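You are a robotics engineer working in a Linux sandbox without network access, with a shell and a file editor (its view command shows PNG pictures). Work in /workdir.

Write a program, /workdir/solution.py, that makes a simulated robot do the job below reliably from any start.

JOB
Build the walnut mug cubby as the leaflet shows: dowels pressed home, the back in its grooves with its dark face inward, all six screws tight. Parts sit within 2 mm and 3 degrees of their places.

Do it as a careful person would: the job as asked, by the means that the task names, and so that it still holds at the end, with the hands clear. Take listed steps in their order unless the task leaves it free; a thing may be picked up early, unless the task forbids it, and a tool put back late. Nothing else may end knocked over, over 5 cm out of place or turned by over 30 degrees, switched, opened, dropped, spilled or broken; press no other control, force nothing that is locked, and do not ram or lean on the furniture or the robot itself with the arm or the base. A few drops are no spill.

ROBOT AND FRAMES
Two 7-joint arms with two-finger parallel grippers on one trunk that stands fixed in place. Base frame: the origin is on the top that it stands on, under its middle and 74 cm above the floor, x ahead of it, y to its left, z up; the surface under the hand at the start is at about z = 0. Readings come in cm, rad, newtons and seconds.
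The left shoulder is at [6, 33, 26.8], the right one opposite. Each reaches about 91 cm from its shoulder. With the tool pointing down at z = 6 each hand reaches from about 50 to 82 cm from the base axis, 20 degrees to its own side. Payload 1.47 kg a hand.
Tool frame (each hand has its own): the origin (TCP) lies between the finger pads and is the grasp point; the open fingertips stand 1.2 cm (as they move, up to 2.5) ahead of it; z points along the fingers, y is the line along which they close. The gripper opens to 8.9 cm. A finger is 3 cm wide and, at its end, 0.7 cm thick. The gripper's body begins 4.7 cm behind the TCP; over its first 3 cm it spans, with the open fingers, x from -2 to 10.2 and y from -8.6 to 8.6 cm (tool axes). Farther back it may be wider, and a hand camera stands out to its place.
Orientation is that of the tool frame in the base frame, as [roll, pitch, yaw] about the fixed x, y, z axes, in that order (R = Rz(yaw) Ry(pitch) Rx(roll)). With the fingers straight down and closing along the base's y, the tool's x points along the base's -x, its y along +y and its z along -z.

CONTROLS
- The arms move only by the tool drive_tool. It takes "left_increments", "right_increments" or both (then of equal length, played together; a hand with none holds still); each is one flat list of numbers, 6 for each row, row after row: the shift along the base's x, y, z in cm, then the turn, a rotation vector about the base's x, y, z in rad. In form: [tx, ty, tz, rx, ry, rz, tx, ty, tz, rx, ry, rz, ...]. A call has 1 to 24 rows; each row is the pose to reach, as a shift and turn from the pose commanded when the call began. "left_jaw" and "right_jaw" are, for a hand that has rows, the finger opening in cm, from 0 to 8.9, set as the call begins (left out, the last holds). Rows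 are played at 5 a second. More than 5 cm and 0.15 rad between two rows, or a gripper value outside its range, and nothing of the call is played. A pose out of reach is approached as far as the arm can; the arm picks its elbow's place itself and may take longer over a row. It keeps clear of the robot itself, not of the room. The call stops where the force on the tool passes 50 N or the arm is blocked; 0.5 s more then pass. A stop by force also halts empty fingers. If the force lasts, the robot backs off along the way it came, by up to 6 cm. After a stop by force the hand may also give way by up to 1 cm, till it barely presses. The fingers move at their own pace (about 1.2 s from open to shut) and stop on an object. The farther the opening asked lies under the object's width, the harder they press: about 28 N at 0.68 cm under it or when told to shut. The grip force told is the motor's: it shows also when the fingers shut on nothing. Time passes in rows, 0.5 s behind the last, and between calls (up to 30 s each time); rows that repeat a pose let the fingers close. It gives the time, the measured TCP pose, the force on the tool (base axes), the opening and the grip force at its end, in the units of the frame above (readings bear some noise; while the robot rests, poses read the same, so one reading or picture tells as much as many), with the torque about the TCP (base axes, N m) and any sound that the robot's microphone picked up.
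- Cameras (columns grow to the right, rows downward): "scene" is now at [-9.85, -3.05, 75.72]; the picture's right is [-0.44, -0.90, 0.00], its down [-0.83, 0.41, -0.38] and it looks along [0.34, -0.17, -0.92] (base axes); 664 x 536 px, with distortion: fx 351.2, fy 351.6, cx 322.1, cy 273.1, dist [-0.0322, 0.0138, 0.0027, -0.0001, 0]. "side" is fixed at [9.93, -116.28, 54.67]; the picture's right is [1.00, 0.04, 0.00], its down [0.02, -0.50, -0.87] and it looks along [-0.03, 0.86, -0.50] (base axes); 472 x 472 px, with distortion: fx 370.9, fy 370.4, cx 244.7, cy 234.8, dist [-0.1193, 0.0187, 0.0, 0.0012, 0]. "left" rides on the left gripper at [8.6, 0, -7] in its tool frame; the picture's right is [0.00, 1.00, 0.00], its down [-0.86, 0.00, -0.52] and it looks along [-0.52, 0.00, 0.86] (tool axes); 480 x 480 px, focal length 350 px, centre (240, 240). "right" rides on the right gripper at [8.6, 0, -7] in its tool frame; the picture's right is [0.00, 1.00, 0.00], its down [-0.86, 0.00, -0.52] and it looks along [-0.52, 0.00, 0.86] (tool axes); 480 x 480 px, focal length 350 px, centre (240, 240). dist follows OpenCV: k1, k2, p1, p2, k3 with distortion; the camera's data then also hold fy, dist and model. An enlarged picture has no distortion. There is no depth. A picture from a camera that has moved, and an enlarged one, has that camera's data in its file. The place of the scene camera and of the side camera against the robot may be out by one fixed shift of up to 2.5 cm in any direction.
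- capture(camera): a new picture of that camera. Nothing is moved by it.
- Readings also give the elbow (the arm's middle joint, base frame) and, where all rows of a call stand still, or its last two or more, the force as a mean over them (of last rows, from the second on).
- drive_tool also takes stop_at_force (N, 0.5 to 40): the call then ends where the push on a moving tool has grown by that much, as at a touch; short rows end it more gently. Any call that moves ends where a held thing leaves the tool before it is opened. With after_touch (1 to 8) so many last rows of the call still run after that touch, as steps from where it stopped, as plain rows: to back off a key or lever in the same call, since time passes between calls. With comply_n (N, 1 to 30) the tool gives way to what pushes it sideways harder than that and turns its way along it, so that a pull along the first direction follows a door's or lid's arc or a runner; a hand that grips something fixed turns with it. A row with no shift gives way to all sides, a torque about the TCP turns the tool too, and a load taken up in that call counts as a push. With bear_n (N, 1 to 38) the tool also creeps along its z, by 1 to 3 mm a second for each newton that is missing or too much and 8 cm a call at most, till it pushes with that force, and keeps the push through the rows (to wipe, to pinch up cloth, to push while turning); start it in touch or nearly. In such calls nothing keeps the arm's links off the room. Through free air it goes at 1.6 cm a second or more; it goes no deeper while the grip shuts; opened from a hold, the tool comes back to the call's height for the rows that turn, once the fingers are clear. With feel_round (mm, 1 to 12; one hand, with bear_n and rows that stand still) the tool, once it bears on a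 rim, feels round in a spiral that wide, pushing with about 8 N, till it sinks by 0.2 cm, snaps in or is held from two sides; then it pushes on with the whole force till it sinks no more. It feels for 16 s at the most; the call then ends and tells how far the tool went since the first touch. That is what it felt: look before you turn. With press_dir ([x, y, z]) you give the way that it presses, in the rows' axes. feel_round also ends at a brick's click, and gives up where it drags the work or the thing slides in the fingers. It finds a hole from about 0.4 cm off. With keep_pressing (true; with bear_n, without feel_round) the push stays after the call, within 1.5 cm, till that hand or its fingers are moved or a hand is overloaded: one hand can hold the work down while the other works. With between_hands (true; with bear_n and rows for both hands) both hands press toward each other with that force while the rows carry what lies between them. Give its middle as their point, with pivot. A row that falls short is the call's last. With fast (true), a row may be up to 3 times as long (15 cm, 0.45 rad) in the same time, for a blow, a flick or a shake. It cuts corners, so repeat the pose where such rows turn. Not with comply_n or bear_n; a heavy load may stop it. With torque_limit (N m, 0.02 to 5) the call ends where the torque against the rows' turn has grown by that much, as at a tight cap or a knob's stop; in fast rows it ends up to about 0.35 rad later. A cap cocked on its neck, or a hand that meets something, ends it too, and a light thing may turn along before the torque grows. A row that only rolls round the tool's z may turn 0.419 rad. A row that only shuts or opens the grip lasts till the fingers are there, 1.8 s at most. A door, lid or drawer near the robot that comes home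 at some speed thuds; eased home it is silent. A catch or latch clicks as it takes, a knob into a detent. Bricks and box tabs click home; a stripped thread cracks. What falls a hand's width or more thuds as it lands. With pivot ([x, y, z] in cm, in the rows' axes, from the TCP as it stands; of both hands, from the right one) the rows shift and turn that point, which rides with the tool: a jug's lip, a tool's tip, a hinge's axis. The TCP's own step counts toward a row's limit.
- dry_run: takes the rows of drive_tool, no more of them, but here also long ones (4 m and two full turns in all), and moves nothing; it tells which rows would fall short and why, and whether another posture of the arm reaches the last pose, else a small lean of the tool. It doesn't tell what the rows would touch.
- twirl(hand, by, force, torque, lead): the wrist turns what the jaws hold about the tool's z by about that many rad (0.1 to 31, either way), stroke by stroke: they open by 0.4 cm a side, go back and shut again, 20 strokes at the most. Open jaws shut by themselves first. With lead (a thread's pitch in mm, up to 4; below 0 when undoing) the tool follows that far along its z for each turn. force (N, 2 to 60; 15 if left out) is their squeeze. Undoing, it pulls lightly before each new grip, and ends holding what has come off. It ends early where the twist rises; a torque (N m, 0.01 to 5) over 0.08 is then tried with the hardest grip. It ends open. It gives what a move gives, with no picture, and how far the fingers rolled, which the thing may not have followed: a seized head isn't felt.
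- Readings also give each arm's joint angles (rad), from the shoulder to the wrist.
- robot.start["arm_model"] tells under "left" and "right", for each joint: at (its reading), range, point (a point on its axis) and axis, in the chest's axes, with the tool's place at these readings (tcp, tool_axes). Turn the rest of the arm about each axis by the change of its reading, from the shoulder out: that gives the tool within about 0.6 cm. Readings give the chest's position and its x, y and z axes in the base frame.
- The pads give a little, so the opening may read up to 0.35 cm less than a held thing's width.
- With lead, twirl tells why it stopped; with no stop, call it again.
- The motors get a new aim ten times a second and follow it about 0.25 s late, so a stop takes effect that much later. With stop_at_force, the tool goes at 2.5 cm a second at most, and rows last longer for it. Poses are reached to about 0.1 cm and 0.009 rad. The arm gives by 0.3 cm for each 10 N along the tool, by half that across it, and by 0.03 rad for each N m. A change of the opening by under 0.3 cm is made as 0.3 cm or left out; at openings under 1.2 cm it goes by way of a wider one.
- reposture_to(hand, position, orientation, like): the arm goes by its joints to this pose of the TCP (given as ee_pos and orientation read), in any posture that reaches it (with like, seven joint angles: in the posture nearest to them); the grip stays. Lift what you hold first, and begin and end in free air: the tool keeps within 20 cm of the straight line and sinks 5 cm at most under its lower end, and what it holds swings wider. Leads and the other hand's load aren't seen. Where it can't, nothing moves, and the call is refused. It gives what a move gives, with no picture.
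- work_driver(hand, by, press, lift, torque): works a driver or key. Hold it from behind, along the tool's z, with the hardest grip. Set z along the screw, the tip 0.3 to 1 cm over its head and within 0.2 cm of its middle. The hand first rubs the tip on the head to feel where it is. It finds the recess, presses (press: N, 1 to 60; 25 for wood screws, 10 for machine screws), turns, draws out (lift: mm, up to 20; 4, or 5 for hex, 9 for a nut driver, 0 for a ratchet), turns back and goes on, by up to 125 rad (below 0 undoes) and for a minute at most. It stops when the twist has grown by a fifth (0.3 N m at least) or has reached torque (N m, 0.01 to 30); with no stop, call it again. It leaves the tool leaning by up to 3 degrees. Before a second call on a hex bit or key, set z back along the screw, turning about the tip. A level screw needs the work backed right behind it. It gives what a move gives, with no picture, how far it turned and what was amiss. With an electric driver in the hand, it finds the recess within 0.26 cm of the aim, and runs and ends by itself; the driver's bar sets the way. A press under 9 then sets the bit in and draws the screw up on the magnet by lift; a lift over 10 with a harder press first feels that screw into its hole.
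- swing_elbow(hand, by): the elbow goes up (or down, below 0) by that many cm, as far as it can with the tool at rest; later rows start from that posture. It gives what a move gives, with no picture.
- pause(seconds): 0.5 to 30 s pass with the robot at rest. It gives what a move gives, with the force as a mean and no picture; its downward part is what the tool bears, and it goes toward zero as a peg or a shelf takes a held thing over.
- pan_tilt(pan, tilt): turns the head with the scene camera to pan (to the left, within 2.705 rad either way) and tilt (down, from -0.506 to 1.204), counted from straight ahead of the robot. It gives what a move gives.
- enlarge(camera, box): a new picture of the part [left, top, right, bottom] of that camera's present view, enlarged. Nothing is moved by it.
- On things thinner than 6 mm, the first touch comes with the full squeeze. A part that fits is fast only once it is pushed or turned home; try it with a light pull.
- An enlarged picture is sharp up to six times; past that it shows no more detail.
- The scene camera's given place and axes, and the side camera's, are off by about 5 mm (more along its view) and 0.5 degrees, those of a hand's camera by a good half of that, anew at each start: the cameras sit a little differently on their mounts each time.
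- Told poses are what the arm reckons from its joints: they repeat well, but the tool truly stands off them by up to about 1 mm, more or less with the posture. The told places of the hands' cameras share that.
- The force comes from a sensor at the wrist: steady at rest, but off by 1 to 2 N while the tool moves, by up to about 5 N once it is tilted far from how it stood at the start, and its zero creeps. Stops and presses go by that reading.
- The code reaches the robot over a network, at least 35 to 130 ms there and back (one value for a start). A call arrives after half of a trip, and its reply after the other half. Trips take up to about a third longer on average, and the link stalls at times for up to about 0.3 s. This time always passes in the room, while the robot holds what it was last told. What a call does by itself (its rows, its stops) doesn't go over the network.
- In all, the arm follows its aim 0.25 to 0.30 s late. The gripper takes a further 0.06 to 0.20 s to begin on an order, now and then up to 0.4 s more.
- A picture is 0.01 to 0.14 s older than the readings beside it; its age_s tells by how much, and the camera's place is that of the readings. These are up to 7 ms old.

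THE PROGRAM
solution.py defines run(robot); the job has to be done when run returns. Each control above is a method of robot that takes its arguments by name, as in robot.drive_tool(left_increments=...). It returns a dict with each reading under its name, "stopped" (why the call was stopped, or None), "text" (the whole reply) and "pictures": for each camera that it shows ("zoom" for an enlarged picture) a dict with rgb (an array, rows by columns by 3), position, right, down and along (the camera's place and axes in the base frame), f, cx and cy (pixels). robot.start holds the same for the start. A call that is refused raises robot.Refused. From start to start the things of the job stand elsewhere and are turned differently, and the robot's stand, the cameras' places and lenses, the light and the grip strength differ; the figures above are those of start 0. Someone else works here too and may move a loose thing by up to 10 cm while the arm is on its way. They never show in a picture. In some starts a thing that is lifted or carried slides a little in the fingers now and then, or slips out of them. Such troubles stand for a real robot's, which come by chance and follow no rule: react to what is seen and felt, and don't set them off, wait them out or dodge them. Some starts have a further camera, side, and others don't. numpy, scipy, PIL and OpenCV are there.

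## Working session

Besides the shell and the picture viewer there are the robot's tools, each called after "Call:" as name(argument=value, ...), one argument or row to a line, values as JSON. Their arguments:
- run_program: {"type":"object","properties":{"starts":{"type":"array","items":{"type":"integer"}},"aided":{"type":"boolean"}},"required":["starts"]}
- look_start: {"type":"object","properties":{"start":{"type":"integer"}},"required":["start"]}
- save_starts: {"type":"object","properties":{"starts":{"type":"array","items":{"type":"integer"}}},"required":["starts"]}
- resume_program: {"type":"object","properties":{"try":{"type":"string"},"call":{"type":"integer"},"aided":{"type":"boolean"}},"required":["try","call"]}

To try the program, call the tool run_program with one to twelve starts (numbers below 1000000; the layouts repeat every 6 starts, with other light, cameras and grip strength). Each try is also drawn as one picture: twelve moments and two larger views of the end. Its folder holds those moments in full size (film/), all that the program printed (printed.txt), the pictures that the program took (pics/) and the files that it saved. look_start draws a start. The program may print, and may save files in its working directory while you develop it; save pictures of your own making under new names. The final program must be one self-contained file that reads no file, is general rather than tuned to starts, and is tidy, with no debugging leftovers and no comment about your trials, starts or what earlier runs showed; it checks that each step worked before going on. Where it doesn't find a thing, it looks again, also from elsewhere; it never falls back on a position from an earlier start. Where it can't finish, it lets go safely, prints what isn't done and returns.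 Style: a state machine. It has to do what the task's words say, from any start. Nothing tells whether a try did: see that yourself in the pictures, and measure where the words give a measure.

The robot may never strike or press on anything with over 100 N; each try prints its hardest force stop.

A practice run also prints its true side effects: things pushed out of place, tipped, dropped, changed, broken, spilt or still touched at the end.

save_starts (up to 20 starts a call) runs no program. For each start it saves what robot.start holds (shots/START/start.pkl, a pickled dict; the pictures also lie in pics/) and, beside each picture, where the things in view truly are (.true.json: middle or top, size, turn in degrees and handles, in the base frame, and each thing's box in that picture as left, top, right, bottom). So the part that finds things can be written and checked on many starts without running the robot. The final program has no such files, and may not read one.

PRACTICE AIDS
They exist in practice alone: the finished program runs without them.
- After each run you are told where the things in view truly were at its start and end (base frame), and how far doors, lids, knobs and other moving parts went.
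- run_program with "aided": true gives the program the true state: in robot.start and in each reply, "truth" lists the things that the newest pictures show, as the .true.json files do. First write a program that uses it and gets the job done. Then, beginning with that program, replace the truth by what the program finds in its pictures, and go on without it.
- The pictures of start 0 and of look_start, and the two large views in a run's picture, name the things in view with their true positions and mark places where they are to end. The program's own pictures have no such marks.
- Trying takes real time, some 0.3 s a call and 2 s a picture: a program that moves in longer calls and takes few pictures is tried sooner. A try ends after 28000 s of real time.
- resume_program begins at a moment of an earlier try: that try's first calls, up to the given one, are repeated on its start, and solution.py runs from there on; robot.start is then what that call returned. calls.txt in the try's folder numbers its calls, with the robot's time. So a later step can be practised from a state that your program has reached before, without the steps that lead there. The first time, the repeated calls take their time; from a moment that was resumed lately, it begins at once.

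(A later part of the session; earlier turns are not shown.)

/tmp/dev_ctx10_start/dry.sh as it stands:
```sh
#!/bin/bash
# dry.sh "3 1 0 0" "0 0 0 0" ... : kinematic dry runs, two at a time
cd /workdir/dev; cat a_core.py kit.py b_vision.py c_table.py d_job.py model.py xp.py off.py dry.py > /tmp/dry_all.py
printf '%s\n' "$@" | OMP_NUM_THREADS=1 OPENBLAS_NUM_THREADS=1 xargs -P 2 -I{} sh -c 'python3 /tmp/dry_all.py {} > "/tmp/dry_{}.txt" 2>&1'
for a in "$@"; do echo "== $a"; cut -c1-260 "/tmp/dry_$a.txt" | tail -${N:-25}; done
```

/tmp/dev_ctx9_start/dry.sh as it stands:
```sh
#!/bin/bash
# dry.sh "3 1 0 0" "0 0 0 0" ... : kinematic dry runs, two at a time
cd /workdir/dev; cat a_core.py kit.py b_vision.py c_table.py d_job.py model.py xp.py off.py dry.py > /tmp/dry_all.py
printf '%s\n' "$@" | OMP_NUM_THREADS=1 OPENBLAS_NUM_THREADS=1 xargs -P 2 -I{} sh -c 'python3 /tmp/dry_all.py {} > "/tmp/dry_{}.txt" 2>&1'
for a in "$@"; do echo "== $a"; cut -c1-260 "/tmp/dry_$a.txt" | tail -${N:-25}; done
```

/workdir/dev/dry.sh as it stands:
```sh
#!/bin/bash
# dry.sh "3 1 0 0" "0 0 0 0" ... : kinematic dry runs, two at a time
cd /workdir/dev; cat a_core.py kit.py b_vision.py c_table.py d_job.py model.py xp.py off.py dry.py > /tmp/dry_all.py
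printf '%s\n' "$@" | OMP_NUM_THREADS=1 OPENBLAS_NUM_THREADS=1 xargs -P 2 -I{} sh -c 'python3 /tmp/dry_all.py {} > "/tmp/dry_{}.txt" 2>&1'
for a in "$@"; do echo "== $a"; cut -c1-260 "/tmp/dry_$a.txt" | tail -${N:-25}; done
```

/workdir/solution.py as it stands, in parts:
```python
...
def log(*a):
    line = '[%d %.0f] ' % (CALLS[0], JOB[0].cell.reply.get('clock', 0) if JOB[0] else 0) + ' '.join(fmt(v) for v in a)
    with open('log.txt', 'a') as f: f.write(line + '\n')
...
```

```bash
cd /workdir/runs; for d in 06[5678]*; do awk -v d=$d '/STATE square_up/{f=1} /STATE/{st=$4} f&&/search/&&st!="square_up"{print d, st, $0}' $d/log.txt | cut -c1-140; done | head -40; echo; grep -E "STATE|track|search|site" 067_start40/log.txt | sed -n 1,40p | cut -c1-170
```

```text
[0 0] STATE survey None None real 0
[35 46] search rack (22.50 65.47 0.00 | 6.79) 0.877
[35 46] search cubby (23.50 29.00 0.00 | 0.00) 0.927
[35 46] search driver (30.62 -14.38 0.00 | -6.03) 0.581
[35 46] search block (30.91 -10.34 0.00 | -0.88) 0.823
[35 46] search stand (11.06 -5.62 0.00 | -15.10) 0.787
[35 46] search leaflet (57.88 38.44 0.00 | -2.32) 0.935
[37 64] STATE square_up None None real 86
[43 70] track cubby [0.327 0.255 0.786] share 0.997 [1.   0.99] doubt [0.01  0.014 0.001]
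[43 70] site (28.50 24.00 0.00 | 4.00) cubby (23.83 29.26 0.00 | 0.79) [7.033 6.659 7.438]
[58 92] track cubby [ 0.368 -0.063  0.168] share 0.0266 [0.041 0.   ] doubt [0.064 0.441 0.008]
[58 92] search cubby (28.58 24.01 0.00 | -0.71) 0.93
[58 92] track cubby [ 0.071  0.125 -0.164] share 0.991 [0.996 0.979] doubt [0.011 0.014 0.001]
[58 92] site (28.50 24.00 0.00 | 4.00) cubby (28.65 24.13 0.00 | -0.87) [0.198 1.095 0.791]
[73 114] track cubby [-0.171 -0.015  0.323] share 0.991 [0.996 0.979] doubt [0.01  0.014 0.001]
[73 114] site (28.50 24.00 0.00 | 4.00) cubby (28.48 24.12 0.00 | -0.55) [0.119 0.863 0.898]
[83 130] track cubby [ 0.204 -0.195  0.261] share 0.0385 [0.025 0.083] doubt [0.062 0.081 0.004]
[83 130] search cubby (36.73 22.87 0.00 | 9.19) 0.928
[83 130] track cubby [ 0.088 -0.015 -0.013] share 0.994 [1.    0.979] doubt [0.01  0.014 0.001]
[83 130] site (28.50 24.00 0.00 | 4.00) cubby (36.82 22.87 0.00 | 9.17) [8.395 7.438 9.36 ]
[94 150] track cubby [0.06  0.095 0.373] share 0.068 [0.054 0.094] doubt [0.052 0.07  0.004]
[94 150] search cubby (30.57 23.62 0.00 | -8.48) 0.926
[94 150] track cubby [-0.117  0.187  0.04 ] share 0.994 [0.996 0.99 ] doubt [0.01  0.014 0.001]
[94 150] site (28.50 24.00 0.00 | 4.00) cubby (30.48 23.82 0.00 | -8.44) [1.989 4.371 0.411]
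[106 170] track cubby [-0.501 -0.217 -0.2  ] share 0.112 [0.083 0.198] doubt [0.047 0.038 0.003]
[106 170] search cubby (27.98 23.82 0.00 | -0.71) 0.928
[106 170] track cubby [ 0.029  0.023 -0.735] share 0.988 [1.    0.958] doubt [0.011 0.014 0.001]
[106 170] site (28.50 24.00 0.00 | 4.00) cubby (28.01 23.84 0.00 | -1.44) [0.516 0.569 1.545]
[119 190] track cubby [ 0.999 -0.116  3.051] share 0.991 [1.    0.969] doubt [0.011 0.014 0.001]
[119 190] site (28.50 24.00 0.00 | 4.00) cubby (29.01 23.70 0.00 | 1.61) [0.587 1.002 0.325]
[119 190] STATE calibrate None None real 166
[135 212] STATE sort_pins None None real 181
[140 220] track stand [ 0.172 -0.272  0.557] share 1 [1.] doubt [0.025 0.025 0.004]
[142 221] STATE fetch_dowel left side [-4.8 16.2  1.6] real 187
[147 228] track stand [-0.007  0.025  0.014] share 0.709 [0.616] doubt [0.028 0.02  0.004]
[151 234] STATE set_dowel left side [-4.8 16.2  1.6] real 194
[157 242] track cubby [0.032 0.006 0.055] share 1 [0.976 1.   ] doubt [0.02  0.01  0.001]
[162 250] STATE press_dowel left side [-4.8 16.2  1.6] real 203
[171 261] STATE fetch_dowel left side [ 3.5 16.2  1.6] real 209
[176 268] track stand [ 0.032  0.021 -0.172] share 0.922 [0.598] doubt [0.025 0.022 0.003]
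```

```bash
cd /workdir/dev; ./dry.sh "5 0.5 -0.5 3" "0 0 0 0" | grep -v pick; python3 strip.py; cp /workdir/solution.py /workdir/dev/old/final_a.py; grep -c "log(" /workdir/solution.py; grep -n "log(" /workdir/solution.py | head
```

```text
== 5 0.5 -0.5 3
cubby (28.54 23.54 0.00 | 7.50)
   back (3.5, 0, 1.6) seat_back: the back isn't home
   TROUBLE seat_back the back isn't home None
   back (3.5, 0, 1.6) seat_back: the back isn't home
   TROUBLE seat_back the back isn't home None
   back (3.5, 0, 1.6) seat_back: the back isn't home
   TROUBLE seat_back the back isn't home None
   back (3.5, 0, 1.6) seat_back: the back isn't home
   TROUBLE seat_back the back isn't home None
   back (3.5, 0, 1.6) seat_back: the back isn't home
   TROUBLE seat_back the back isn't home None
   back (3.5, 0, 1.6) seat_back: the back isn't home
   TROUBLE seat_back the back isn't home None
Not done: 0 dowels and 6 screws; boards not in place: back, top.
layout 5 calls 549 rows 2574 repostures 78 cpu 72 {}
== 0 0 0 0
cubby (27.00 -25.00 0.00 | -5.50)
   back (3.5, 0, 1.6) seat_back: the back isn't home
   TROUBLE seat_back the back isn't home None
   back (3.5, 0, 1.6) seat_back: the back isn't home
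   TROUBLE seat_back the back isn't home None
   back (3.5, 0, 1.6) seat_back: the back isn't home
   TROUBLE seat_back the back isn't home None
   back (3.5, 0, 1.6) seat_back: the back isn't home
   TROUBLE seat_back the back isn't home None
   back (3.5, 0, 1.6) seat_back: the back isn't home
   TROUBLE seat_back the back isn't home None
   back (3.5, 0, 1.6) seat_back: the back isn't home
   TROUBLE seat_back the back isn't home None
Not done: 0 dowels and 6 screws; boards not in place: back, top.
layout 0 calls 559 rows 2739 repostures 82 cpu 90 {}
2071 lines; 0 over 120
4
682:        self.red, self.yellow = np.moveaxis(np.log(colour[..., :2] / colour[..., 1:]), 2, 0)
723:    colours = np.log(colours + 1)
931:        for reach in [*np.geomspace(reach, 0.15, int(np.log(reach / 0.15) / 0.5) + 2), 0.15]:
1010:    colours, edges = np.log(view.rgb + 12).transpose(2, 0, 1), []
```

Call:
run_program(
  starts=[63,64,65,66,67,68,69,70,71,72,73,74],
)

```text
start 63: the program ran to its end; ended at 2322 s after 1202 calls; force stops 0; side effects: none; picture: runs/074_start63/film.png
truly, at the start (base frame, cm): cubby bottom middle [21.6, 31.3, 0.8], turned -94.0 degrees; cubby side middle [27.6, 71.5, 8.3], turned 9.0 degrees; cubby side middle [29.3, 60.6, 8.3], turned 9.0 degrees; cubby divider middle [28.5, 66.0, 7.7], turned 9.0 degrees; cubby back middle [30.2, 55.4, 10.5], turned 9.0 degrees; cubby top middle [26.7, 77.4, 8.3], turned 9.0 degrees; wooden dowel middle [7.8, 6.5, 3.0], turned -67.0 degrees; wooden dowel middle [9.0, 3.8, 3.0], turned -67.0 degrees; wooden dowel middle [12.5, -4.5, 3.0], turned -67.0 degrees; wooden dowel middle [13.7, -7.3, 3.0], turned -67.0 degrees; wooden dowel middle [12.9, 2.2, 3.0], turned -67.0 degrees;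 wooden dowel middle [14.1, -0.6, 3.0], turned -67.0 degrees; cross screwdriver middle [31.0, -5.9, 10.1], turned -90.0 degrees; electric cross screwdriver middle [30.9, -14.3, 15.9], turned -90.0 degrees; way bar (green end pushed in: it drives in; red: o middle [30.4, -14.3, 10.8], slid to 0.5 (shut -0.5, open 0.5); leaflet middle [48.5, 24.2, 13.3], turned -81.0 degrees
truly, at the end (base frame, cm): cubby bottom middle [26.7, 24.5, 0.8], turned -86.0 degrees; cubby side middle [25.6, 40.6, 10.8], turned -79.0 degrees; cubby side middle [27.8, 8.3, 10.8], turned -112.0 degrees; cubby divider middle [26.1, 24.4, 10.8], turned 146.0 degrees; cubby back middle [33.2, 24.9, 10.7], turned -86.0 degrees; cubby top middle [26.7, 24.5, 20.7], turned -86.0 degrees
truly, parts that move: way bar (green end pushed in: it drives in; red: o slides from -5 (shut) to 5 (open) mm: 5 at the start, 5 to 5 on the way, 5 at the end; electric cross screwdriver shaft turns from 0 (shut) to 360 (open) degrees: -1124.3 at the start, -25288.6 to -1124.3 on the way, -25288.5 at the end
return_driver: the driver doesn't go into its hole
The cubby is built.

start 64: the program ran to its end; ended at 2161 s after 1142 calls; force stops 0; side effects: none; picture: runs/074_start64/film.png
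truly, at the start (base frame, cm): cubby bottom middle [23.8, 29.5, 0.8], turned -89.0 degrees; cubby side middle [21.8, 70.6, 8.3], turned 8.0 degrees; cubby side middle [23.3, 59.7, 8.3], turned 8.0 degrees; cubby divider middle [22.5, 65.1, 7.7], turned 8.0 degrees; cubby back middle [24.0, 54.4, 10.5], turned 8.0 degrees; cubby top middle [21.0, 76.5, 8.3], turned 8.0 degrees; wooden dowel middle [11.6, 1.7, 3.0], turned -104.0 degrees; wooden dowel middle [10.8, -1.3, 3.0], turned -104.0 degrees; wooden dowel middle [8.6, -10.0, 3.0], turned -104.0 degrees; wooden dowel middle [7.8, -12.9, 3.0], turned -104.0 degrees; wooden dowel middle [13.0, -4.9, 3.0], turned -104.0 degrees; wooden dowel middle [12.2, -7.8, 3.0], turned -104.0 degrees; wood screw middle [10.8, -13.6, 2.3], turned -104.0 degrees; cross screwdriver middle [31.0, -5.9, 10.1], turned -90.0 degrees; electric cross screwdriver middle [30.9, -14.3, 15.9], turned -90.0 degrees; way bar (green end pushed in: it drives in; red: o middle [30.4, -14.3, 10.8], slid to 0.5 (shut -0.5, open 0.5)
truly, at the end (base frame, cm): cubby bottom middle [28.6, 24.3, 0.8], turned -90.0 degrees; cubby side middle [28.6, 40.5, 10.8], turned 97.0 degrees; cubby side middle [28.7, 8.1, 10.8], turned -94.0 degrees; cubby divider middle [28.0, 24.3, 10.8], turned -78.0 degrees; cubby back middle [35.2, 24.4, 10.7], turned -90.0 degrees; cubby top middle [28.6, 24.3, 20.7], turned -90.0 degrees; wooden dowel middle [23.8, 40.5, 2.0], turned -57.0 degrees; wooden dowel middle [32.1, 40.5, 2.0], turned -86.0 degrees; wooden dowel middle [23.8, 24.3, 2.0], turned -24.0 degrees; wooden dowel middle [32.1, 24.3, 2.0], turned -119.0 degrees; wooden dowel middle [23.9, 8.1, 2.0], turned -32.0 degrees; wooden dowel middle [32.2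, 8.1, 2.0], turned -34.0 degrees; wood screw middle [23.9, 8.1, 19.7], turned -159.0 degrees
truly, parts that move: way bar (green end pushed in: it drives in; red: o slides from -5 (shut) to 5 (open) mm: 5 at the start, 5 to 5 on the way, 5 at the end; electric cross screwdriver shaft turns from 0 (shut) to 360 (open) degrees: -8669.2 at the start, -24509.8 to -8669.2 on the way, -24509.8 at the end
The cubby is built.

start 65: the program ran to its end; ended at 2182 s after 1106 calls; force stops 0; side effects: none; picture: runs/074_start65/film.png
truly, at the start (base frame, cm): cubby bottom middle [21.4, 25.7, 0.8], turned -96.0 degrees; cubby side middle [24.2, 73.5, 8.3], turned 17.0 degrees; cubby side middle [27.4, 63.0, 8.3], turned 17.0 degrees; cubby divider middle [25.8, 68.2, 7.7], turned 17.0 degrees; cubby back middle [28.9, 57.9, 10.5], turned 17.0 degrees; cubby top middle [22.5, 79.3, 8.3], turned 17.0 degrees; wooden dowel middle [11.6, -2.9, 3.0], turned -82.0 degrees; wooden dowel middle [12.0, -5.9, 3.0], turned -82.0 degrees; wooden dowel middle [13.3, -14.8, 3.0], turned -82.0 degrees; wooden dowel middle [13.8, -17.8, 3.0], turned -82.0 degrees; wooden dowel middle [15.4, -8.4, 3.0], turned -82.0 degrees; wooden dowel middle [15.9, -11.4, 3.0], turned -82.0 degrees; cross screwdriver middle [31.0, -5.9, 10.1], turned -90.0 degrees; electric cross screwdriver middle [30.9, -14.3, 15.9], turned -90.0 degrees; way bar (green end pushed in: it drives in; red: o middle [30.4, -14.3, 10.8], slid to 0.5 (shut -0.5, open 0.5); leaflet middle [54.7, 22.4, 13.3], turned -106.0 degrees
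truly, at the end (base frame, cm): cubby bottom middle [28.8, 23.3, 0.8], turned -84.0 degrees; cubby side middle [27.0, 39.4, 10.8], turned -62.0 degrees; cubby side middle [30.6, 7.2, 10.8], turned 138.0 degrees; cubby divider middle [28.2, 23.2, 10.8], turned -93.0 degrees; cubby back middle [35.3, 23.9, 10.7], turned -84.0 degrees; cubby top middle [28.8, 23.2, 20.7], turned -84.0 degrees; wooden dowel middle [22.3, 38.8, 2.0], turned 43.0 degrees; wooden dowel middle [30.5, 39.7, 2.0], turned 6.0 degrees; wooden dowel middle [24.0, 22.7, 2.0], turned -23.0 degrees; wooden dowel middle [32.3, 23.6, 2.0], turned 65.0 degrees; wooden dowel middle [25.8, 6.6, 2.0], turned -26.0 degrees; wooden dowel middle [34.1, 7.5, 2.0], turned -51.0 degrees
truly, parts that move: way bar (green end pushed in: it drives in; red: o slides from -5 (shut) to 5 (open) mm: 5 at the start, 5 to 5 on the way, 5 at the end; electric cross screwdriver shaft turns from 0 (shut) to 360 (open) degrees: -0 at the start, -25283.3 to 0.1 on the way, -25283.3 at the end
The cubby is built.

start 66: the program ran to its end; ended at 2342 s after 1151 calls; force stops 0; side effects: none; picture: runs/074_start66/film.png
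truly, at the start (base frame, cm): cubby bottom middle [20.5, -34.8, 0.8], turned -89.0 degrees; cubby side middle [26.2, 17.7, 8.3], turned 8.0 degrees; cubby side middle [27.8, 6.8, 8.3], turned 8.0 degrees; cubby divider middle [27.0, 12.2, 7.7], turned 8.0 degrees; cubby back middle [28.6, 1.6, 10.5], turned 8.0 degrees; cubby top middle [25.4, 23.6, 8.3], turned 8.0 degrees; wooden dowel middle [8.0, -61.6, 3.0], turned -119.0 degrees; wooden dowel middle [6.5, -64.2, 3.0], turned -119.0 degrees; wooden dowel middle [2.1, -72.1, 3.0], turned -119.0 degrees; wooden dowel middle [0.6, -74.7, 3.0], turned -119.0 degrees; wood screw middle [10.6, -63.1, 2.3], turned -119.0 degrees; wood screw middle [9.2, -65.7, 2.3], turned -119.0 degrees; wooden dowel middle [7.7, -68.3, 3.0], turned -119.0 degrees; wooden dowel middle [6.2, -70.9, 3.0], turned -119.0 degrees; electric cross screwdriver middle [30.9, -74.3, 15.9], turned -90.0 degrees; cross screwdriver middle [31.0, -65.9, 10.1], turned -90.0 degrees
truly, at the end (base frame, cm): cubby bottom middle [27.1, -23.9, 0.8], turned -93.0 degrees; cubby side middle [27.8, -7.7, 10.8], turned 92.0 degrees; cubby side middle [26.4, -40.0, 10.8], turned -96.0 degrees; cubby divider middle [26.4, -23.8, 10.8], turned 144.0 degrees; cubby back middle [33.7, -24.2, 10.7], turned -93.0 degrees; cubby top middle [27.1, -23.8, 20.7], turned -92.0 degrees; wooden dowel middle [23.0, -7.5, 2.0], turned -5.0 degrees; wooden dowel middle [31.3, -7.8, 2.0], turned 25.0 degrees; wooden dowel middle [22.3, -23.6, 2.0], turned 27.0 degrees; wooden dowel middle [30.6, -24.0, 2.0], turned 56.0 degrees; wood screw middle [22.3, -23.6, 19.7], turned 58.0 degrees; wood screw middle [21.6, -39.8, 19.7], turned -83.0 degrees; wooden dowel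 middle [21.6, -39.8, 2.0], turned -33.0 degrees; wooden dowel middle [29.9, -40.2, 2.0], turned -4.0 degrees; wood screw middle [29.8, -40.2, 19.7], turned 60.0 degrees; wood screw middle [30.6, -24.0, 19.7], turned 64.0 degrees
truly, parts that move: way bar (green end pushed in: it drives in; red: o slides from -5 (shut) to 5 (open) mm: 5 at the start, 5 to 5 on the way, 5 at the end; electric cross screwdriver shaft turns from 0 (shut) to 360 (open) degrees: -0 at the start, -24480.4 to 0.2 on the way, -24480.4 at the end
The cubby is built.

start 67: the program ran to its end; ended at 2309 s after 1158 calls; force stops 0; side effects: none; picture: runs/074_start67/film.png
truly, at the start (base frame, cm): cubby bottom middle [22.3, 27.4, 0.8], turned -90.0 degrees; cubby side middle [26.8, 73.3, 8.3], turned 5.0 degrees; cubby side middle [27.8, 62.3, 8.3], turned 5.0 degrees; cubby divider middle [27.3, 67.8, 7.7], turned 5.0 degrees; cubby back middle [28.3, 57.1, 10.5], turned 5.0 degrees; cubby top middle [26.2, 79.2, 8.3], turned 5.0 degrees; wooden dowel middle [8.8, -1.0, 3.0], turned -95.0 degrees; wooden dowel middle [8.1, -9.9, 3.0], turned -95.0 degrees; wooden dowel middle [7.8, -12.9, 3.0], turned -95.0 degrees; wooden dowel middle [11.6, -4.2, 3.0], turned -95.0 degrees; wooden dowel middle [11.3, -7.2, 3.0], turned -95.0 degrees; cross screwdriver middle [31.0, -5.9, 10.1], turned -90.0 degrees; electric cross screwdriver middle [30.9, -14.3, 15.9], turned -90.0 degrees; way bar (green end pushed in: it drives in; red: o middle [30.4, -14.3, 10.8], slid to 0.5 (shut -0.5, open 0.5); leaflet middle [58.1, 22.5, 13.3], turned -99.0 degrees; tool block middle [31.0, -10.0, 3.5], turned -90.0 degrees
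truly, at the end (base frame, cm): cubby bottom middle [28.0, 23.8, 0.8], turned -89.0 degrees; cubby side middle [27.7, 40.0, 10.8], turned 99.0 degrees; cubby side middle [28.3, 7.6, 10.8], turned -96.0 degrees; cubby divider middle [27.4, 23.7, 10.8], turned 126.0 degrees; cubby back middle [34.6, 23.8, 10.7], turned -89.0 degrees; cubby top middle [28.1, 23.8, 20.7], turned -89.0 degrees; wooden dowel middle [31.2, 40.0, 2.0], turned -91.0 degrees; wooden dowel middle [23.2, 23.7, 2.0], turned -28.0 degrees; wooden dowel middle [31.5, 23.8, 2.0], turned -121.0 degrees; wooden dowel middle [23.6, 7.5, 2.0], turned -34.0 degrees; wooden dowel middle [31.8, 7.6, 2.0], turned -64.0 degrees
truly, parts that move: way bar (green end pushed in: it drives in; red: o slides from -5 (shut) to 5 (open) mm: 5 at the start, 5 to 5 on the way, 5 at the end; electric cross screwdriver shaft turns from 0 (shut) to 360 (open) degrees: -0 at the start, -25216 to -0 on the way, -25216 at the end
The cubby is built.

start 68: the program ran to its end; ended at 2297 s after 1152 calls; force stops 0; side effects: none; picture: runs/074_start68/film.png
truly, at the start (base frame, cm): cubby bottom middle [24.1, 23.8, 0.8], turned -78.0 degrees; cubby side middle [19.7, 73.4, 8.3], turned 7.0 degrees; cubby side middle [21.0, 62.5, 8.3], turned 7.0 degrees; cubby divider middle [20.3, 67.9, 7.7], turned 7.0 degrees; cubby back middle [21.6, 57.3, 10.5], turned 7.0 degrees; cubby top middle [19.0, 79.4, 8.3], turned 7.0 degrees; leaflet middle [51.7, 23.5, 13.3], turned -81.0 degrees; cross screwdriver middle [31.0, -10.9, 10.1], turned -90.0 degrees; electric cross screwdriver middle [30.9, -19.3, 15.9], turned -90.0 degrees; way bar (green end pushed in: it drives in; red: o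 middle [30.4, -19.3, 10.8], slid to 0.5 (shut -0.5, open 0.5); tool block middle [31.0, -15.0, 3.5], turned -90.0 degrees; board holder middle [20.3, 68.4, 2.0], turned -83.0 degrees
truly, at the end (base frame, cm): cubby bottom middle [28.4, 23.5, 0.8], turned -83.0 degrees; cubby side middle [26.5, 39.6, 10.8], turned -79.0 degrees; cubby side middle [30.3, 7.4, 10.8], turned 116.0 degrees; cubby divider middle [27.8, 23.4, 10.8], turned 160.0 degrees; cubby back middle [34.9, 24.3, 10.7], turned -83.0 degrees; cubby top middle [28.4, 23.5, 20.7], turned -83.0 degrees
truly, parts that move: way bar (green end pushed in: it drives in; red: o slides from -5 (shut) to 5 (open) mm: 5 at the start, 5 to 5 on the way, 5 at the end; electric cross screwdriver shaft turns from 0 (shut) to 360 (open) degrees: 1.7 at the start, -24366 to 1.7 on the way, -24366 at the end
The cubby is built.

start 69: the program ran to its end; ended at 2251 s after 1167 calls; force stops 0; side effects: none; picture: runs/074_start69/film.png
truly, at the start (base frame, cm): cubby bottom middle [21.6, 31.3, 0.8], turned -94.0 degrees; cubby side middle [27.6, 71.5, 8.3], turned 9.0 degrees; cubby side middle [29.3, 60.6, 8.3], turned 9.0 degrees; cubby divider middle [28.5, 66.0, 7.7], turned 9.0 degrees; cubby back middle [30.2, 55.4, 10.5], turned 9.0 degrees; cubby top middle [26.7, 77.4, 8.3], turned 9.0 degrees; leaflet middle [48.5, 24.2, 13.3], turned -81.0 degrees; cross screwdriver middle [31.0, -5.9, 10.1], turned -90.0 degrees; electric cross screwdriver middle [30.9, -14.3, 15.9], turned -90.0 degrees; way bar (green end pushed in: it drives in; red: o middle [30.4, -14.3, 10.8], slid to 0.5 (shut -0.5, open 0.5); tool block middle [31.0, -10.0, 3.5], turned -90.0 degrees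; board holder middle [28.4, 66.5, 2.0], turned -81.0 degrees; screw stand middle [12.1, 0.2, 1.6], turned -67.0 degrees
truly, at the end (base frame, cm): cubby bottom middle [26.4, 26.1, 0.8], turned -86.0 degrees; cubby side middle [25.3, 42.2, 10.8], turned -84.0 degrees; cubby side middle [27.4, 9.9, 10.8], turned -177.0 degrees; cubby divider middle [25.7, 26.0, 10.8], turned 175.0 degrees; cubby back middle [32.9, 26.5, 10.7], turned -86.0 degrees; cubby top middle [26.4, 26.1, 20.7], turned -86.0 degrees
truly, parts that move: way bar (green end pushed in: it drives in; red: o slides from -5 (shut) to 5 (open) mm: 5 at the start, 5 to 5 on the way, 5 at the end; electric cross screwdriver shaft turns from 0 (shut) to 360 (open) degrees: -0 at the start, -24579.2 to -0 on the way, -24579.2 at the end
The cubby is built.

start 70: the program ran to its end; ended at 2294 s after 1158 calls; force stops 0; side effects: none; picture: runs/074_start70/film.png
truly, at the start (base frame, cm): cubby bottom middle [23.8, 29.5, 0.8], turned -89.0 degrees; cubby side middle [21.8, 70.6, 8.3], turned 8.0 degrees; cubby side middle [23.3, 59.7, 8.3], turned 8.0 degrees; cubby divider middle [22.5, 65.1, 7.7], turned 8.0 degrees; cubby back middle [24.0, 54.4, 10.5], turned 8.0 degrees; cubby top middle [21.0, 76.5, 8.3], turned 8.0 degrees; wooden dowel middle [11.6, 1.7, 3.0], turned -104.0 degrees; wooden dowel middle [10.8, -1.3, 3.0], turned -104.0 degrees; wood screw middle [10.1, -4.2, 2.3], turned -104.0 degrees; wood screw middle [9.4, -7.1, 2.3], turned -104.0 degrees; wooden dowel middle [8.6, -10.0, 3.0], turned -104.0 degrees; wooden dowel middle [7.8, -12.9, 3.0], turned -104.0 degrees; wood screw middle [14.5, 0.9, 2.3], turned -104.0 degrees; wood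 screw middle [13.8, -2.0, 2.3], turned -104.0 degrees; wooden dowel middle [13.0, -4.9, 3.0], turned -104.0 degrees; wooden dowel middle [12.2, -7.8, 3.0], turned -104.0 degrees
truly, at the end (base frame, cm): cubby bottom middle [27.5, 24.0, 0.8], turned -89.0 degrees; cubby side middle [27.3, 40.2, 10.8], turned -62.0 degrees; cubby side middle [27.6, 7.8, 10.8], turned -99.0 degrees; cubby divider middle [26.8, 24.0, 10.8], turned -149.0 degrees; cubby back middle [34.0, 24.1, 10.7], turned -89.0 degrees; cubby top middle [27.4, 24.0, 20.7], turned -89.0 degrees; wooden dowel middle [22.5, 40.2, 2.0], turned -60.0 degrees; wooden dowel middle [30.8, 40.3, 2.0], turned -58.0 degrees; wood screw middle [30.8, 40.3, 19.7], turned -60.0 degrees; wood screw middle [22.5, 40.2, 19.7], turned 67.0 degrees; wooden dowel middle [22.7, 24.0, 2.0], turned -33.0 degrees; wooden dowel middle [31.0, 24.1, 2.0], turned -122.0 degrees; wood screw middle [22.7, 24.0, 19.7], turned -57.0 degrees; wood screw middle [31.1, 7.9, 19.7], turned 106.0 degrees; wooden dowel middle [22.8, 7.8, 2.0], turned -29.0 degrees; wooden dowel middle [31.1, 7.9, 2.0], turned -63.0 degrees
The cubby is built.

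start 71: the program ran to its end; ended at 2122 s after 1079 calls; force stops 0; side effects: none; picture: runs/074_start71/film.png
truly, at the start (base frame, cm): cubby bottom middle [21.4, 25.7, 0.8], turned -96.0 degrees; cubby side middle [24.2, 73.5, 8.3], turned 17.0 degrees; cubby side middle [27.4, 63.0, 8.3], turned 17.0 degrees; cubby divider middle [25.8, 68.2, 7.7], turned 17.0 degrees; cubby back middle [28.9, 57.9, 10.5], turned 17.0 degrees; cubby top middle [22.5, 79.3, 8.3], turned 17.0 degrees; wooden dowel middle [11.6, -2.9, 3.0], turned -82.0 degrees; wooden dowel middle [12.0, -5.9, 3.0], turned -82.0 degrees; wooden dowel middle [13.3, -14.8, 3.0], turned -82.0 degrees; wooden dowel middle [13.8, -17.8, 3.0], turned -82.0 degrees; wooden dowel middle [15.4, -8.4, 3.0], turned -82.0 degrees; wooden dowel middle [15.9, -11.4, 3.0], turned -82.0 degrees; cross screwdriver middle [31.0, -5.9, 10.1], turned -90.0 degrees; electric cross screwdriver middle [30.9, -14.3, 15.9], turned -90.0 degrees; way bar (green end pushed in: it drives in; red: o middle [30.4, -14.3, 10.8], slid to 0.5 (shut -0.5, open 0.5); leaflet middle [54.7, 22.4, 13.3], turned -106.0 degrees
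truly, at the end (base frame, cm): cubby bottom middle [27.3, 24.2, 0.8], turned -87.0 degrees; cubby side middle [26.6, 40.4, 10.8], turned -86.0 degrees; cubby side middle [28.0, 8.0, 10.8], turned 100.0 degrees; cubby divider middle [26.7, 24.2, 10.8], turned -177.0 degrees; cubby back middle [33.8, 24.5, 10.7], turned -87.0 degrees; cubby top middle [27.3, 24.2, 20.7], turned -88.0 degrees; wooden dowel middle [21.8, 40.2, 2.0], turned 32.0 degrees; wooden dowel middle [30.1, 40.5, 2.0], turned 1.0 degrees; wooden dowel middle [22.5, 24.0, 2.0], turned -23.0 degrees; wooden dowel middle [30.8, 24.3, 2.0], turned -27.0 degrees; wooden dowel middle [23.2, 7.8, 2.0], turned -32.0 degrees; wooden dowel middle [31.5, 8.2, 2.0], turned -61.0 degrees
truly, parts that move: way bar (green end pushed in: it drives in; red: o slides from -5 (shut) to 5 (open) mm: 5 at the start, 5 to 5 on the way, 5 at the end; electric cross screwdriver shaft turns from 0 (shut) to 360 (open) degrees: -0 at the start, -24854.6 to -0 on the way, -24854.6 at the end
The cubby is built.

start 72: the program ran to its end; ended at 1233 s after 737 calls; force stops 0; side effects: none; picture: runs/074_start72/film.png
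truly, at the start (base frame, cm): cubby bottom middle [20.5, -34.8, 0.8], turned -89.0 degrees; cubby side middle [26.2, 17.7, 8.3], turned 8.0 degrees; cubby side middle [27.8, 6.8, 8.3], turned 8.0 degrees; cubby divider middle [27.0, 12.2, 7.7], turned 8.0 degrees; cubby back middle [28.6, 1.6, 10.5], turned 8.0 degrees; cubby top middle [25.4, 23.6, 8.3], turned 8.0 degrees; wooden dowel middle [8.0, -61.6, 3.0], turned -119.0 degrees; wooden dowel middle [2.1, -72.1, 3.0], turned -119.0 degrees; wood screw middle [10.6, -63.1, 2.3], turned -119.0 degrees; wood screw middle [9.2, -65.7, 2.3], turned -119.0 degrees; wooden dowel middle [7.7, -68.3, 3.0], turned -119.0 degrees; electric cross screwdriver middle [30.9, -74.3, 15.9], turned -90.0 degrees; cross screwdriver middle [31.0, -65.9, 10.1], turned -90.0 degrees; way bar (green end pushed in: it drives in; red: o middle [30.4, -74.3, 10.8], slid to 0.5 (shut -0.5, open 0.5); tool block middle [31.0, -70.0, 3.5], turned -90.0 degrees; screw stand middle [5.6, -68.9, 1.6], turned -119.0 degrees
truly, at the end (base frame, cm): cubby bottom middle [27.5, -23.0, 0.8], turned -92.0 degrees; cubby side middle [28.2, -6.8, 10.8], turned -99.0 degrees; cubby side middle [26.8, -39.2, 10.8], turned -142.0 degrees; cubby divider middle [26.8, -23.0, 10.8], turned -164.0 degrees; cubby back middle [31.0, 0.5, 11.3], turned 0.0 degrees; cubby top middle [25.4, 23.6, 8.3], turned 8.0 degrees; wooden dowel middle [22.7, -22.8, 2.0], turned 27.0 degrees; wooden dowel middle [31.0, -23.2, 2.0], turned 58.0 degrees; cross screwdriver middle [31.0, -65.9, 10.1], turned -90.0 degrees; leaflet middle [50.6, -36.3, 13.3], turned -83.0 degrees; electric cross screwdriver middle [30.9, -74.3, 15.9], turned -90.0 degrees
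truly, parts that move: way bar (green end pushed in: it drives in; red: o slides from -5 (shut) to 5 (open) mm: 5 at the start, 5 to 5 on the way, 5 at the end
lift_board: what the right hand held has slipped out
lift_board: what the right hand held has slipped out
trace_lost: the right hand was stopped: stopped in row 1 (right hand): the held thing left the tool; the commanded pose is now the measured one
fetch_board: the back isn't seen in the rack
fetch_board: the back isn't seen in the rack
fetch_board: the back isn't seen in the rack
fetch_board: the back isn't seen in the rack
fetch_board: the back isn't seen in the rack
Not done: 0 dowels and 6 screws; boards not in place: back, top.

start 73: the program ran to its end; ended at 2181 s after 1086 calls; force stops 0; side effects: none; picture: runs/074_start73/film.png
truly, at the start (base frame, cm): cubby bottom middle [22.3, 27.4, 0.8], turned -90.0 degrees; cubby side middle [26.8, 73.3, 8.3], turned 5.0 degrees; cubby side middle [27.8, 62.3, 8.3], turned 5.0 degrees; cubby divider middle [27.3, 67.8, 7.7], turned 5.0 degrees; cubby back middle [28.3, 57.1, 10.5], turned 5.0 degrees; cubby top middle [26.2, 79.2, 8.3], turned 5.0 degrees; cross screwdriver middle [31.0, -5.9, 10.1], turned -90.0 degrees; electric cross screwdriver middle [30.9, -14.3, 15.9], turned -90.0 degrees; way bar (green end pushed in: it drives in; red: o middle [30.4, -14.3, 10.8], slid to 0.5 (shut -0.5, open 0.5); leaflet middle [58.1, 22.5, 13.3], turned -99.0 degrees; tool block middle [31.0, -10.0, 3.5], turned -90.0 degrees; board holder middle [27.3, 68.3, 2.0], turned -85.0 degrees
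truly, at the end (base frame, cm): cubby bottom middle [27.4, 24.1, 0.8], turned -88.0 degrees; cubby side middle [26.9, 40.3, 10.8], turned -80.0 degrees; cubby side middle [28.0, 7.9, 10.8], turned 120.0 degrees; cubby divider middle [26.8, 24.1, 10.8], turned -116.0 degrees; cubby back middle [33.9, 24.3, 10.7], turned -88.0 degrees; cubby top middle [27.4, 24.1, 20.7], turned -88.0 degrees
truly, parts that move: way bar (green end pushed in: it drives in; red: o slides from -5 (shut) to 5 (open) mm: 5 at the start, 5 to 5 on the way, 5 at the end; electric cross screwdriver shaft turns from 0 (shut) to 360 (open) degrees: 1.1 at the start, -23536.2 to 1.1 on the way, -23536.2 at the end
The cubby is built.

start 74: the program ran to its end; ended at 2538 s after 1277 calls; force stops 0; side effects: none; picture: runs/074_start74/film.png
truly, at the start (base frame, cm): cubby bottom middle [24.1, 23.8, 0.8], turned -78.0 degrees; cubby side middle [19.7, 73.4, 8.3], turned 7.0 degrees; cubby side middle [21.0, 62.5, 8.3], turned 7.0 degrees; cubby divider middle [20.3, 67.9, 7.7], turned 7.0 degrees; cubby back middle [21.6, 57.3, 10.5], turned 7.0 degrees; cubby top middle [19.0, 79.4, 8.3], turned 7.0 degrees; wooden dowel middle [13.7, -22.1, 3.0], turned -53.0 degrees; cross screwdriver middle [31.0, -10.9, 10.1], turned -90.0 degrees; leaflet middle [51.7, 23.5, 13.3], turned -81.0 degrees; electric cross screwdriver middle [30.9, -19.3, 15.9], turned -90.0 degrees; way bar (green end pushed in: it drives in; red: o middle [30.4, -19.3, 10.8], slid to 0.5 (shut -0.5, open 0.5); tool block middle [31.0, -15.0, 3.5], turned -90.0 degrees; board holder middle [20.3, 68.4, 2.0], turned -83.0 degrees
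truly, at the end (base frame, cm): cubby bottom middle [27.8, 24.1, 0.8], turned -84.0 degrees; cubby side middle [26.2, 40.2, 10.8], turned 93.0 degrees; cubby side middle [29.4, 8.0, 10.8], turned -92.0 degrees; cubby divider middle [27.2, 24.1, 10.8], turned -111.0 degrees; cubby back middle [34.3, 24.8, 10.7], turned -84.0 degrees; cubby top middle [27.8, 24.1, 20.7], turned -84.0 degrees
truly, parts that move: way bar (green end pushed in: it drives in; red: o slides from -5 (shut) to 5 (open) mm: 5 at the start, 5 to 5 on the way, 5 at the end; electric cross screwdriver shaft turns from 0 (shut) to 360 (open) degrees: 0 at the start, -25636.4 to 0 on the way, -25636.4 at the end
return_driver: the driver doesn't go into its hole
The cubby is built.
```

```bash
cd /workdir/runs/074_start72; awk '$1>=650' calls.txt | head -60 | awk '{printf "%s:%s:%s  ", $1,$2,$4}'; echo; ls pics | tail -32 | grep png | tr '\n' ' '; ls film
```

```text
650:1129.8:pause  651:1129.9:capture  652:1131.5:drive_tool  653:1133.4:drive_tool  654:1134.4:pause  655:1134.5:capture  656:1136.0:drive_tool  657:1138.6:drive_tool  658:1139.8:drive_tool  659:1141.6:drive_tool  660:1143.6:drive_tool  661:1144.1:drive_tool  662:1145.1:drive_tool  663:1146.8:drive_tool  664:1147.9:pause  665:1147.9:capture  666:1149.4:drive_tool  667:1151.2:drive_tool  668:1152.3:pause  669:1152.3:capture  670:1154.5:drive_tool  671:1155.5:pause  672:1155.6:capture  673:1157.8:drive_tool  674:1158.9:pause  675:1158.9:capture  676:1161.7:drive_tool  677:1162.7:pause  678:1162.8:capture  679:1163.8:drive_tool  680:1165.7:drive_tool  681:1166.8:pause  682:1166.8:capture  683:1168.9:drive_tool  684:1170.0:pause  685:1170.0:capture  686:1172.3:drive_tool  687:1173.3:pause  688:1173.4:capture  689:1175.5:drive_tool  690:1176.6:pause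  691:1176.6:capture  692:1178.8:drive_tool  693:1179.8:pause  694:1179.9:capture  695:1182.6:drive_tool  696:1183.6:pause  697:1183.7:capture  698:1184.7:drive_tool  699:1186.6:drive_tool  700:1187.7:pause  701:1187.7:capture  702:1189.9:drive_tool  703:1191.0:pause  704:1191.0:capture  705:1193.3:drive_tool  706:1194.3:pause  707:1194.4:capture  708:1197.3:drive_tool  709:1198.5:pause  
744_right.png 747_right.png 750_right.png 753_right.png 756_right.png 760_right.png 763_right.png 766_right.png 770_right.png 774_right.png 777_right.png 780_right.png 783_right.png 787_right.png 790_right.png 793_right.png 00_0s.png
01_39s.png
02_98s.png
03_137s.png
04_193s.png
05_299s.png
06_416s.png
07_634s.png
08_746s.png
09_873s.png
10_1078s.png
11_1233s.png
```

View /workdir/runs/074_start72/film.png

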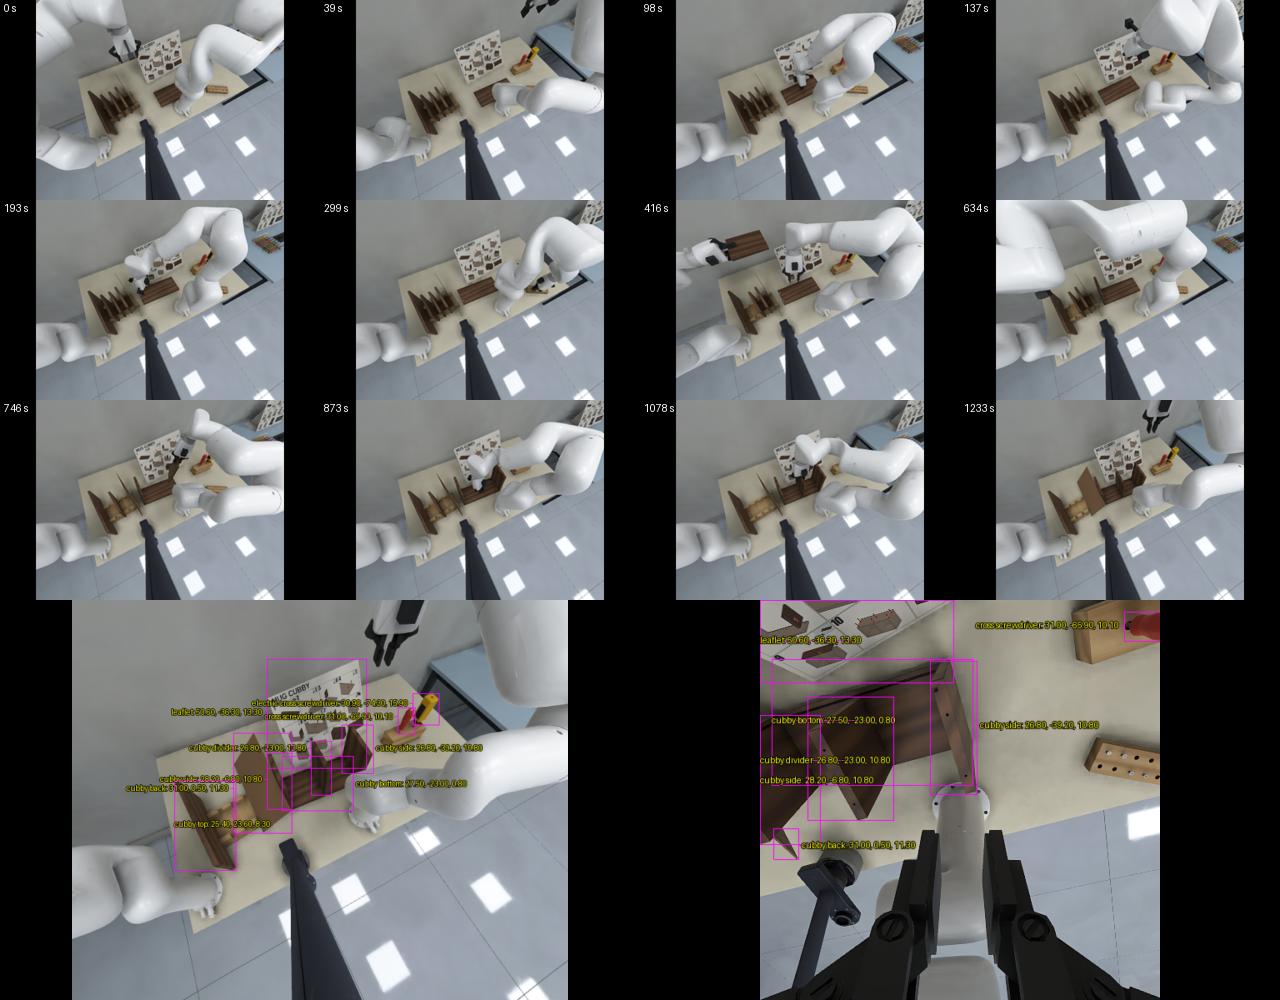

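```bash
cd /workdir/runs/074_start72; awk '$1>=612 && $1<=668' calls.txt | awk '{printf "%s:%s:%s  ", $1,$2,$4}'; echo; ls pics | grep png | awk -F_ '$1>=655 && $1<=735' | tr '\n' ' '; echo; cat pics/$(ls pics | grep json | tail -1) | head -c 600; cat /workdir/dev/mont.py; grep -h "_opening" /dev/null; python3 - <<'EOF'
import pickle,glob
for f in sorted(glob.glob('/workdir/runs/06[678]*/s/*_start_back.pkl')):
    d=pickle.load(open(f,'rb')); n=d['main']; r=d['reply']
    l=glob.glob(f.split('/s/')[0]+'/s/*_lift_board.pkl'); l=sorted(x for x in l if x<f)[-1]; r0=pickle.load(open(l,'rb'))['reply']
    print(f.split('/')[3][4:], r0[n+'_opening'], r[n+'_opening'], r[n+'_grasp_force'], end=' | ')
EOF
```

```text
612:1061.1:pause  613:1061.1:enlarge  614:1063.1:pause  615:1064.0:drive_tool  616:1064.8:drive_tool  617:1067.4:drive_tool  618:1068.2:drive_tool  619:1068.9:drive_tool  620:1069.7:drive_tool  621:1070.5:drive_tool  622:1073.8:drive_tool  623:1076.4:drive_tool  624:1077.8:drive_tool  625:1078.7:drive_tool  626:1079.5:drive_tool  627:1081.1:drive_tool  628:1083.0:drive_tool  629:1084.2:drive_tool  630:1085.4:drive_tool  631:1086.4:drive_tool  632:1087.4:drive_tool  633:1091.6:drive_tool  634:1092.5:drive_tool  635:1096.7:drive_tool  636:1100.9:drive_tool  637:1105.1:drive_tool  638:1109.3:drive_tool  639:1113.5:drive_tool  640:1117.7:drive_tool  641:1119.5:drive_tool  642:1120.7:drive_tool  643:1121.7:reposture_to  644:1122.8:drive_tool  645:1124.0:reposture_to  646:1124.7:drive_tool  647:1125.8:pause  648:1125.8:capture  649:1128.8:drive_tool  650:1129.8:pause  651:1129.9:capture  652:1131.5:drive_tool  653:1133.4:drive_tool  654:1134.4:pause  655:1134.5:capture  656:1136.0:drive_tool  657:1138.6:drive_tool  658:1139.8:drive_tool  659:1141.6:drive_tool  660:1143.6:drive_tool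  661:1144.1:drive_tool  662:1145.1:drive_tool  663:1146.8:drive_tool  664:1147.9:pause  665:1147.9:capture  666:1149.4:drive_tool  667:1151.2:drive_tool  668:1152.3:pause  
668_right.png 670_zoom.png 706_right.png 709_right.png 713_right.png 724_right.png 728_right.png 731_right.png 734_right.png 
{"position": [37.02, 3.07, 37.67], "right": [0.1422, -0.9898, 0.0002], "down": [-0.8482, -0.1219, 0.5155], "along": [-0.5102, -0.0734, -0.8569], "f": 349.8, "cx": 240.0, "cy": 240.0, "age_s": 0.032}import sys
from PIL import Image
cols=int(sys.argv[1]); scale=float(sys.argv[2])
ims=[Image.open(f).convert('RGB') for f in sys.argv[3:]]
ims=[i.resize((int(i.size[0]*scale),int(i.size[1]*scale)),Image.LANCZOS) for i in ims]
W=max(i.size[0] for i in ims);H=max(i.size[1] for i in ims)
m=Image.new('RGB',(cols*W,((len(ims)+cols-1)//cols)*H))
for k,i in enumerate(ims): m.paste(i,((k%cols)*W,(k//cols)*H))
m.save('/workdir/pics/m.png')
start27 0.32 0.27 25.1 | start28 0.32 0.29 25.6 | start29 0.29 0.29 25.2 | start30 0.26 0.26 25.6 | start31 0.32 0.29 24.8 | start32 0.32 0.29 25.3 | start33 0.29 0.29 25.4 | start34 0.31 0.29 25.4 | start35 0.32 0.27 25.4 | start36 0.28 0.28 25.4 | start37 0.27 0.27 25.2 | start39 0.32 0.28 25.2 | start40 0.31 0.27 25.3 | start41 0.33 0.27 24.6 | start42 0.32 0.29 25.1 | start43 0.29 0.29 25.4 | start44 0.32 0.28 25.3 | start45 0.28 0.28 24.9 | start46 0.28 0.28 25.3 | start47 0.27 0.27 25.2 | start48 0.32 0.28 25.0 | start49 0.29 0.29 24.8 | start50 0.28 0.28 25.3 | start51 0.32 0.29 25.0 | start52 0.33 0.3 25.1 | start53 0.27 0.27 25.5 | start54 0.33 0.3 25.1 | start55 0.29 0.29 25.5 | start56 0.32 0.29 25.8 | start57 0.32 0.29 25.0 | start58 0.31 0.27 24.9 | start60 0.31 0.29 25.4 | start61 0.32 0.28 25.3 | start62 0.27 0.27 25.5 | 
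```

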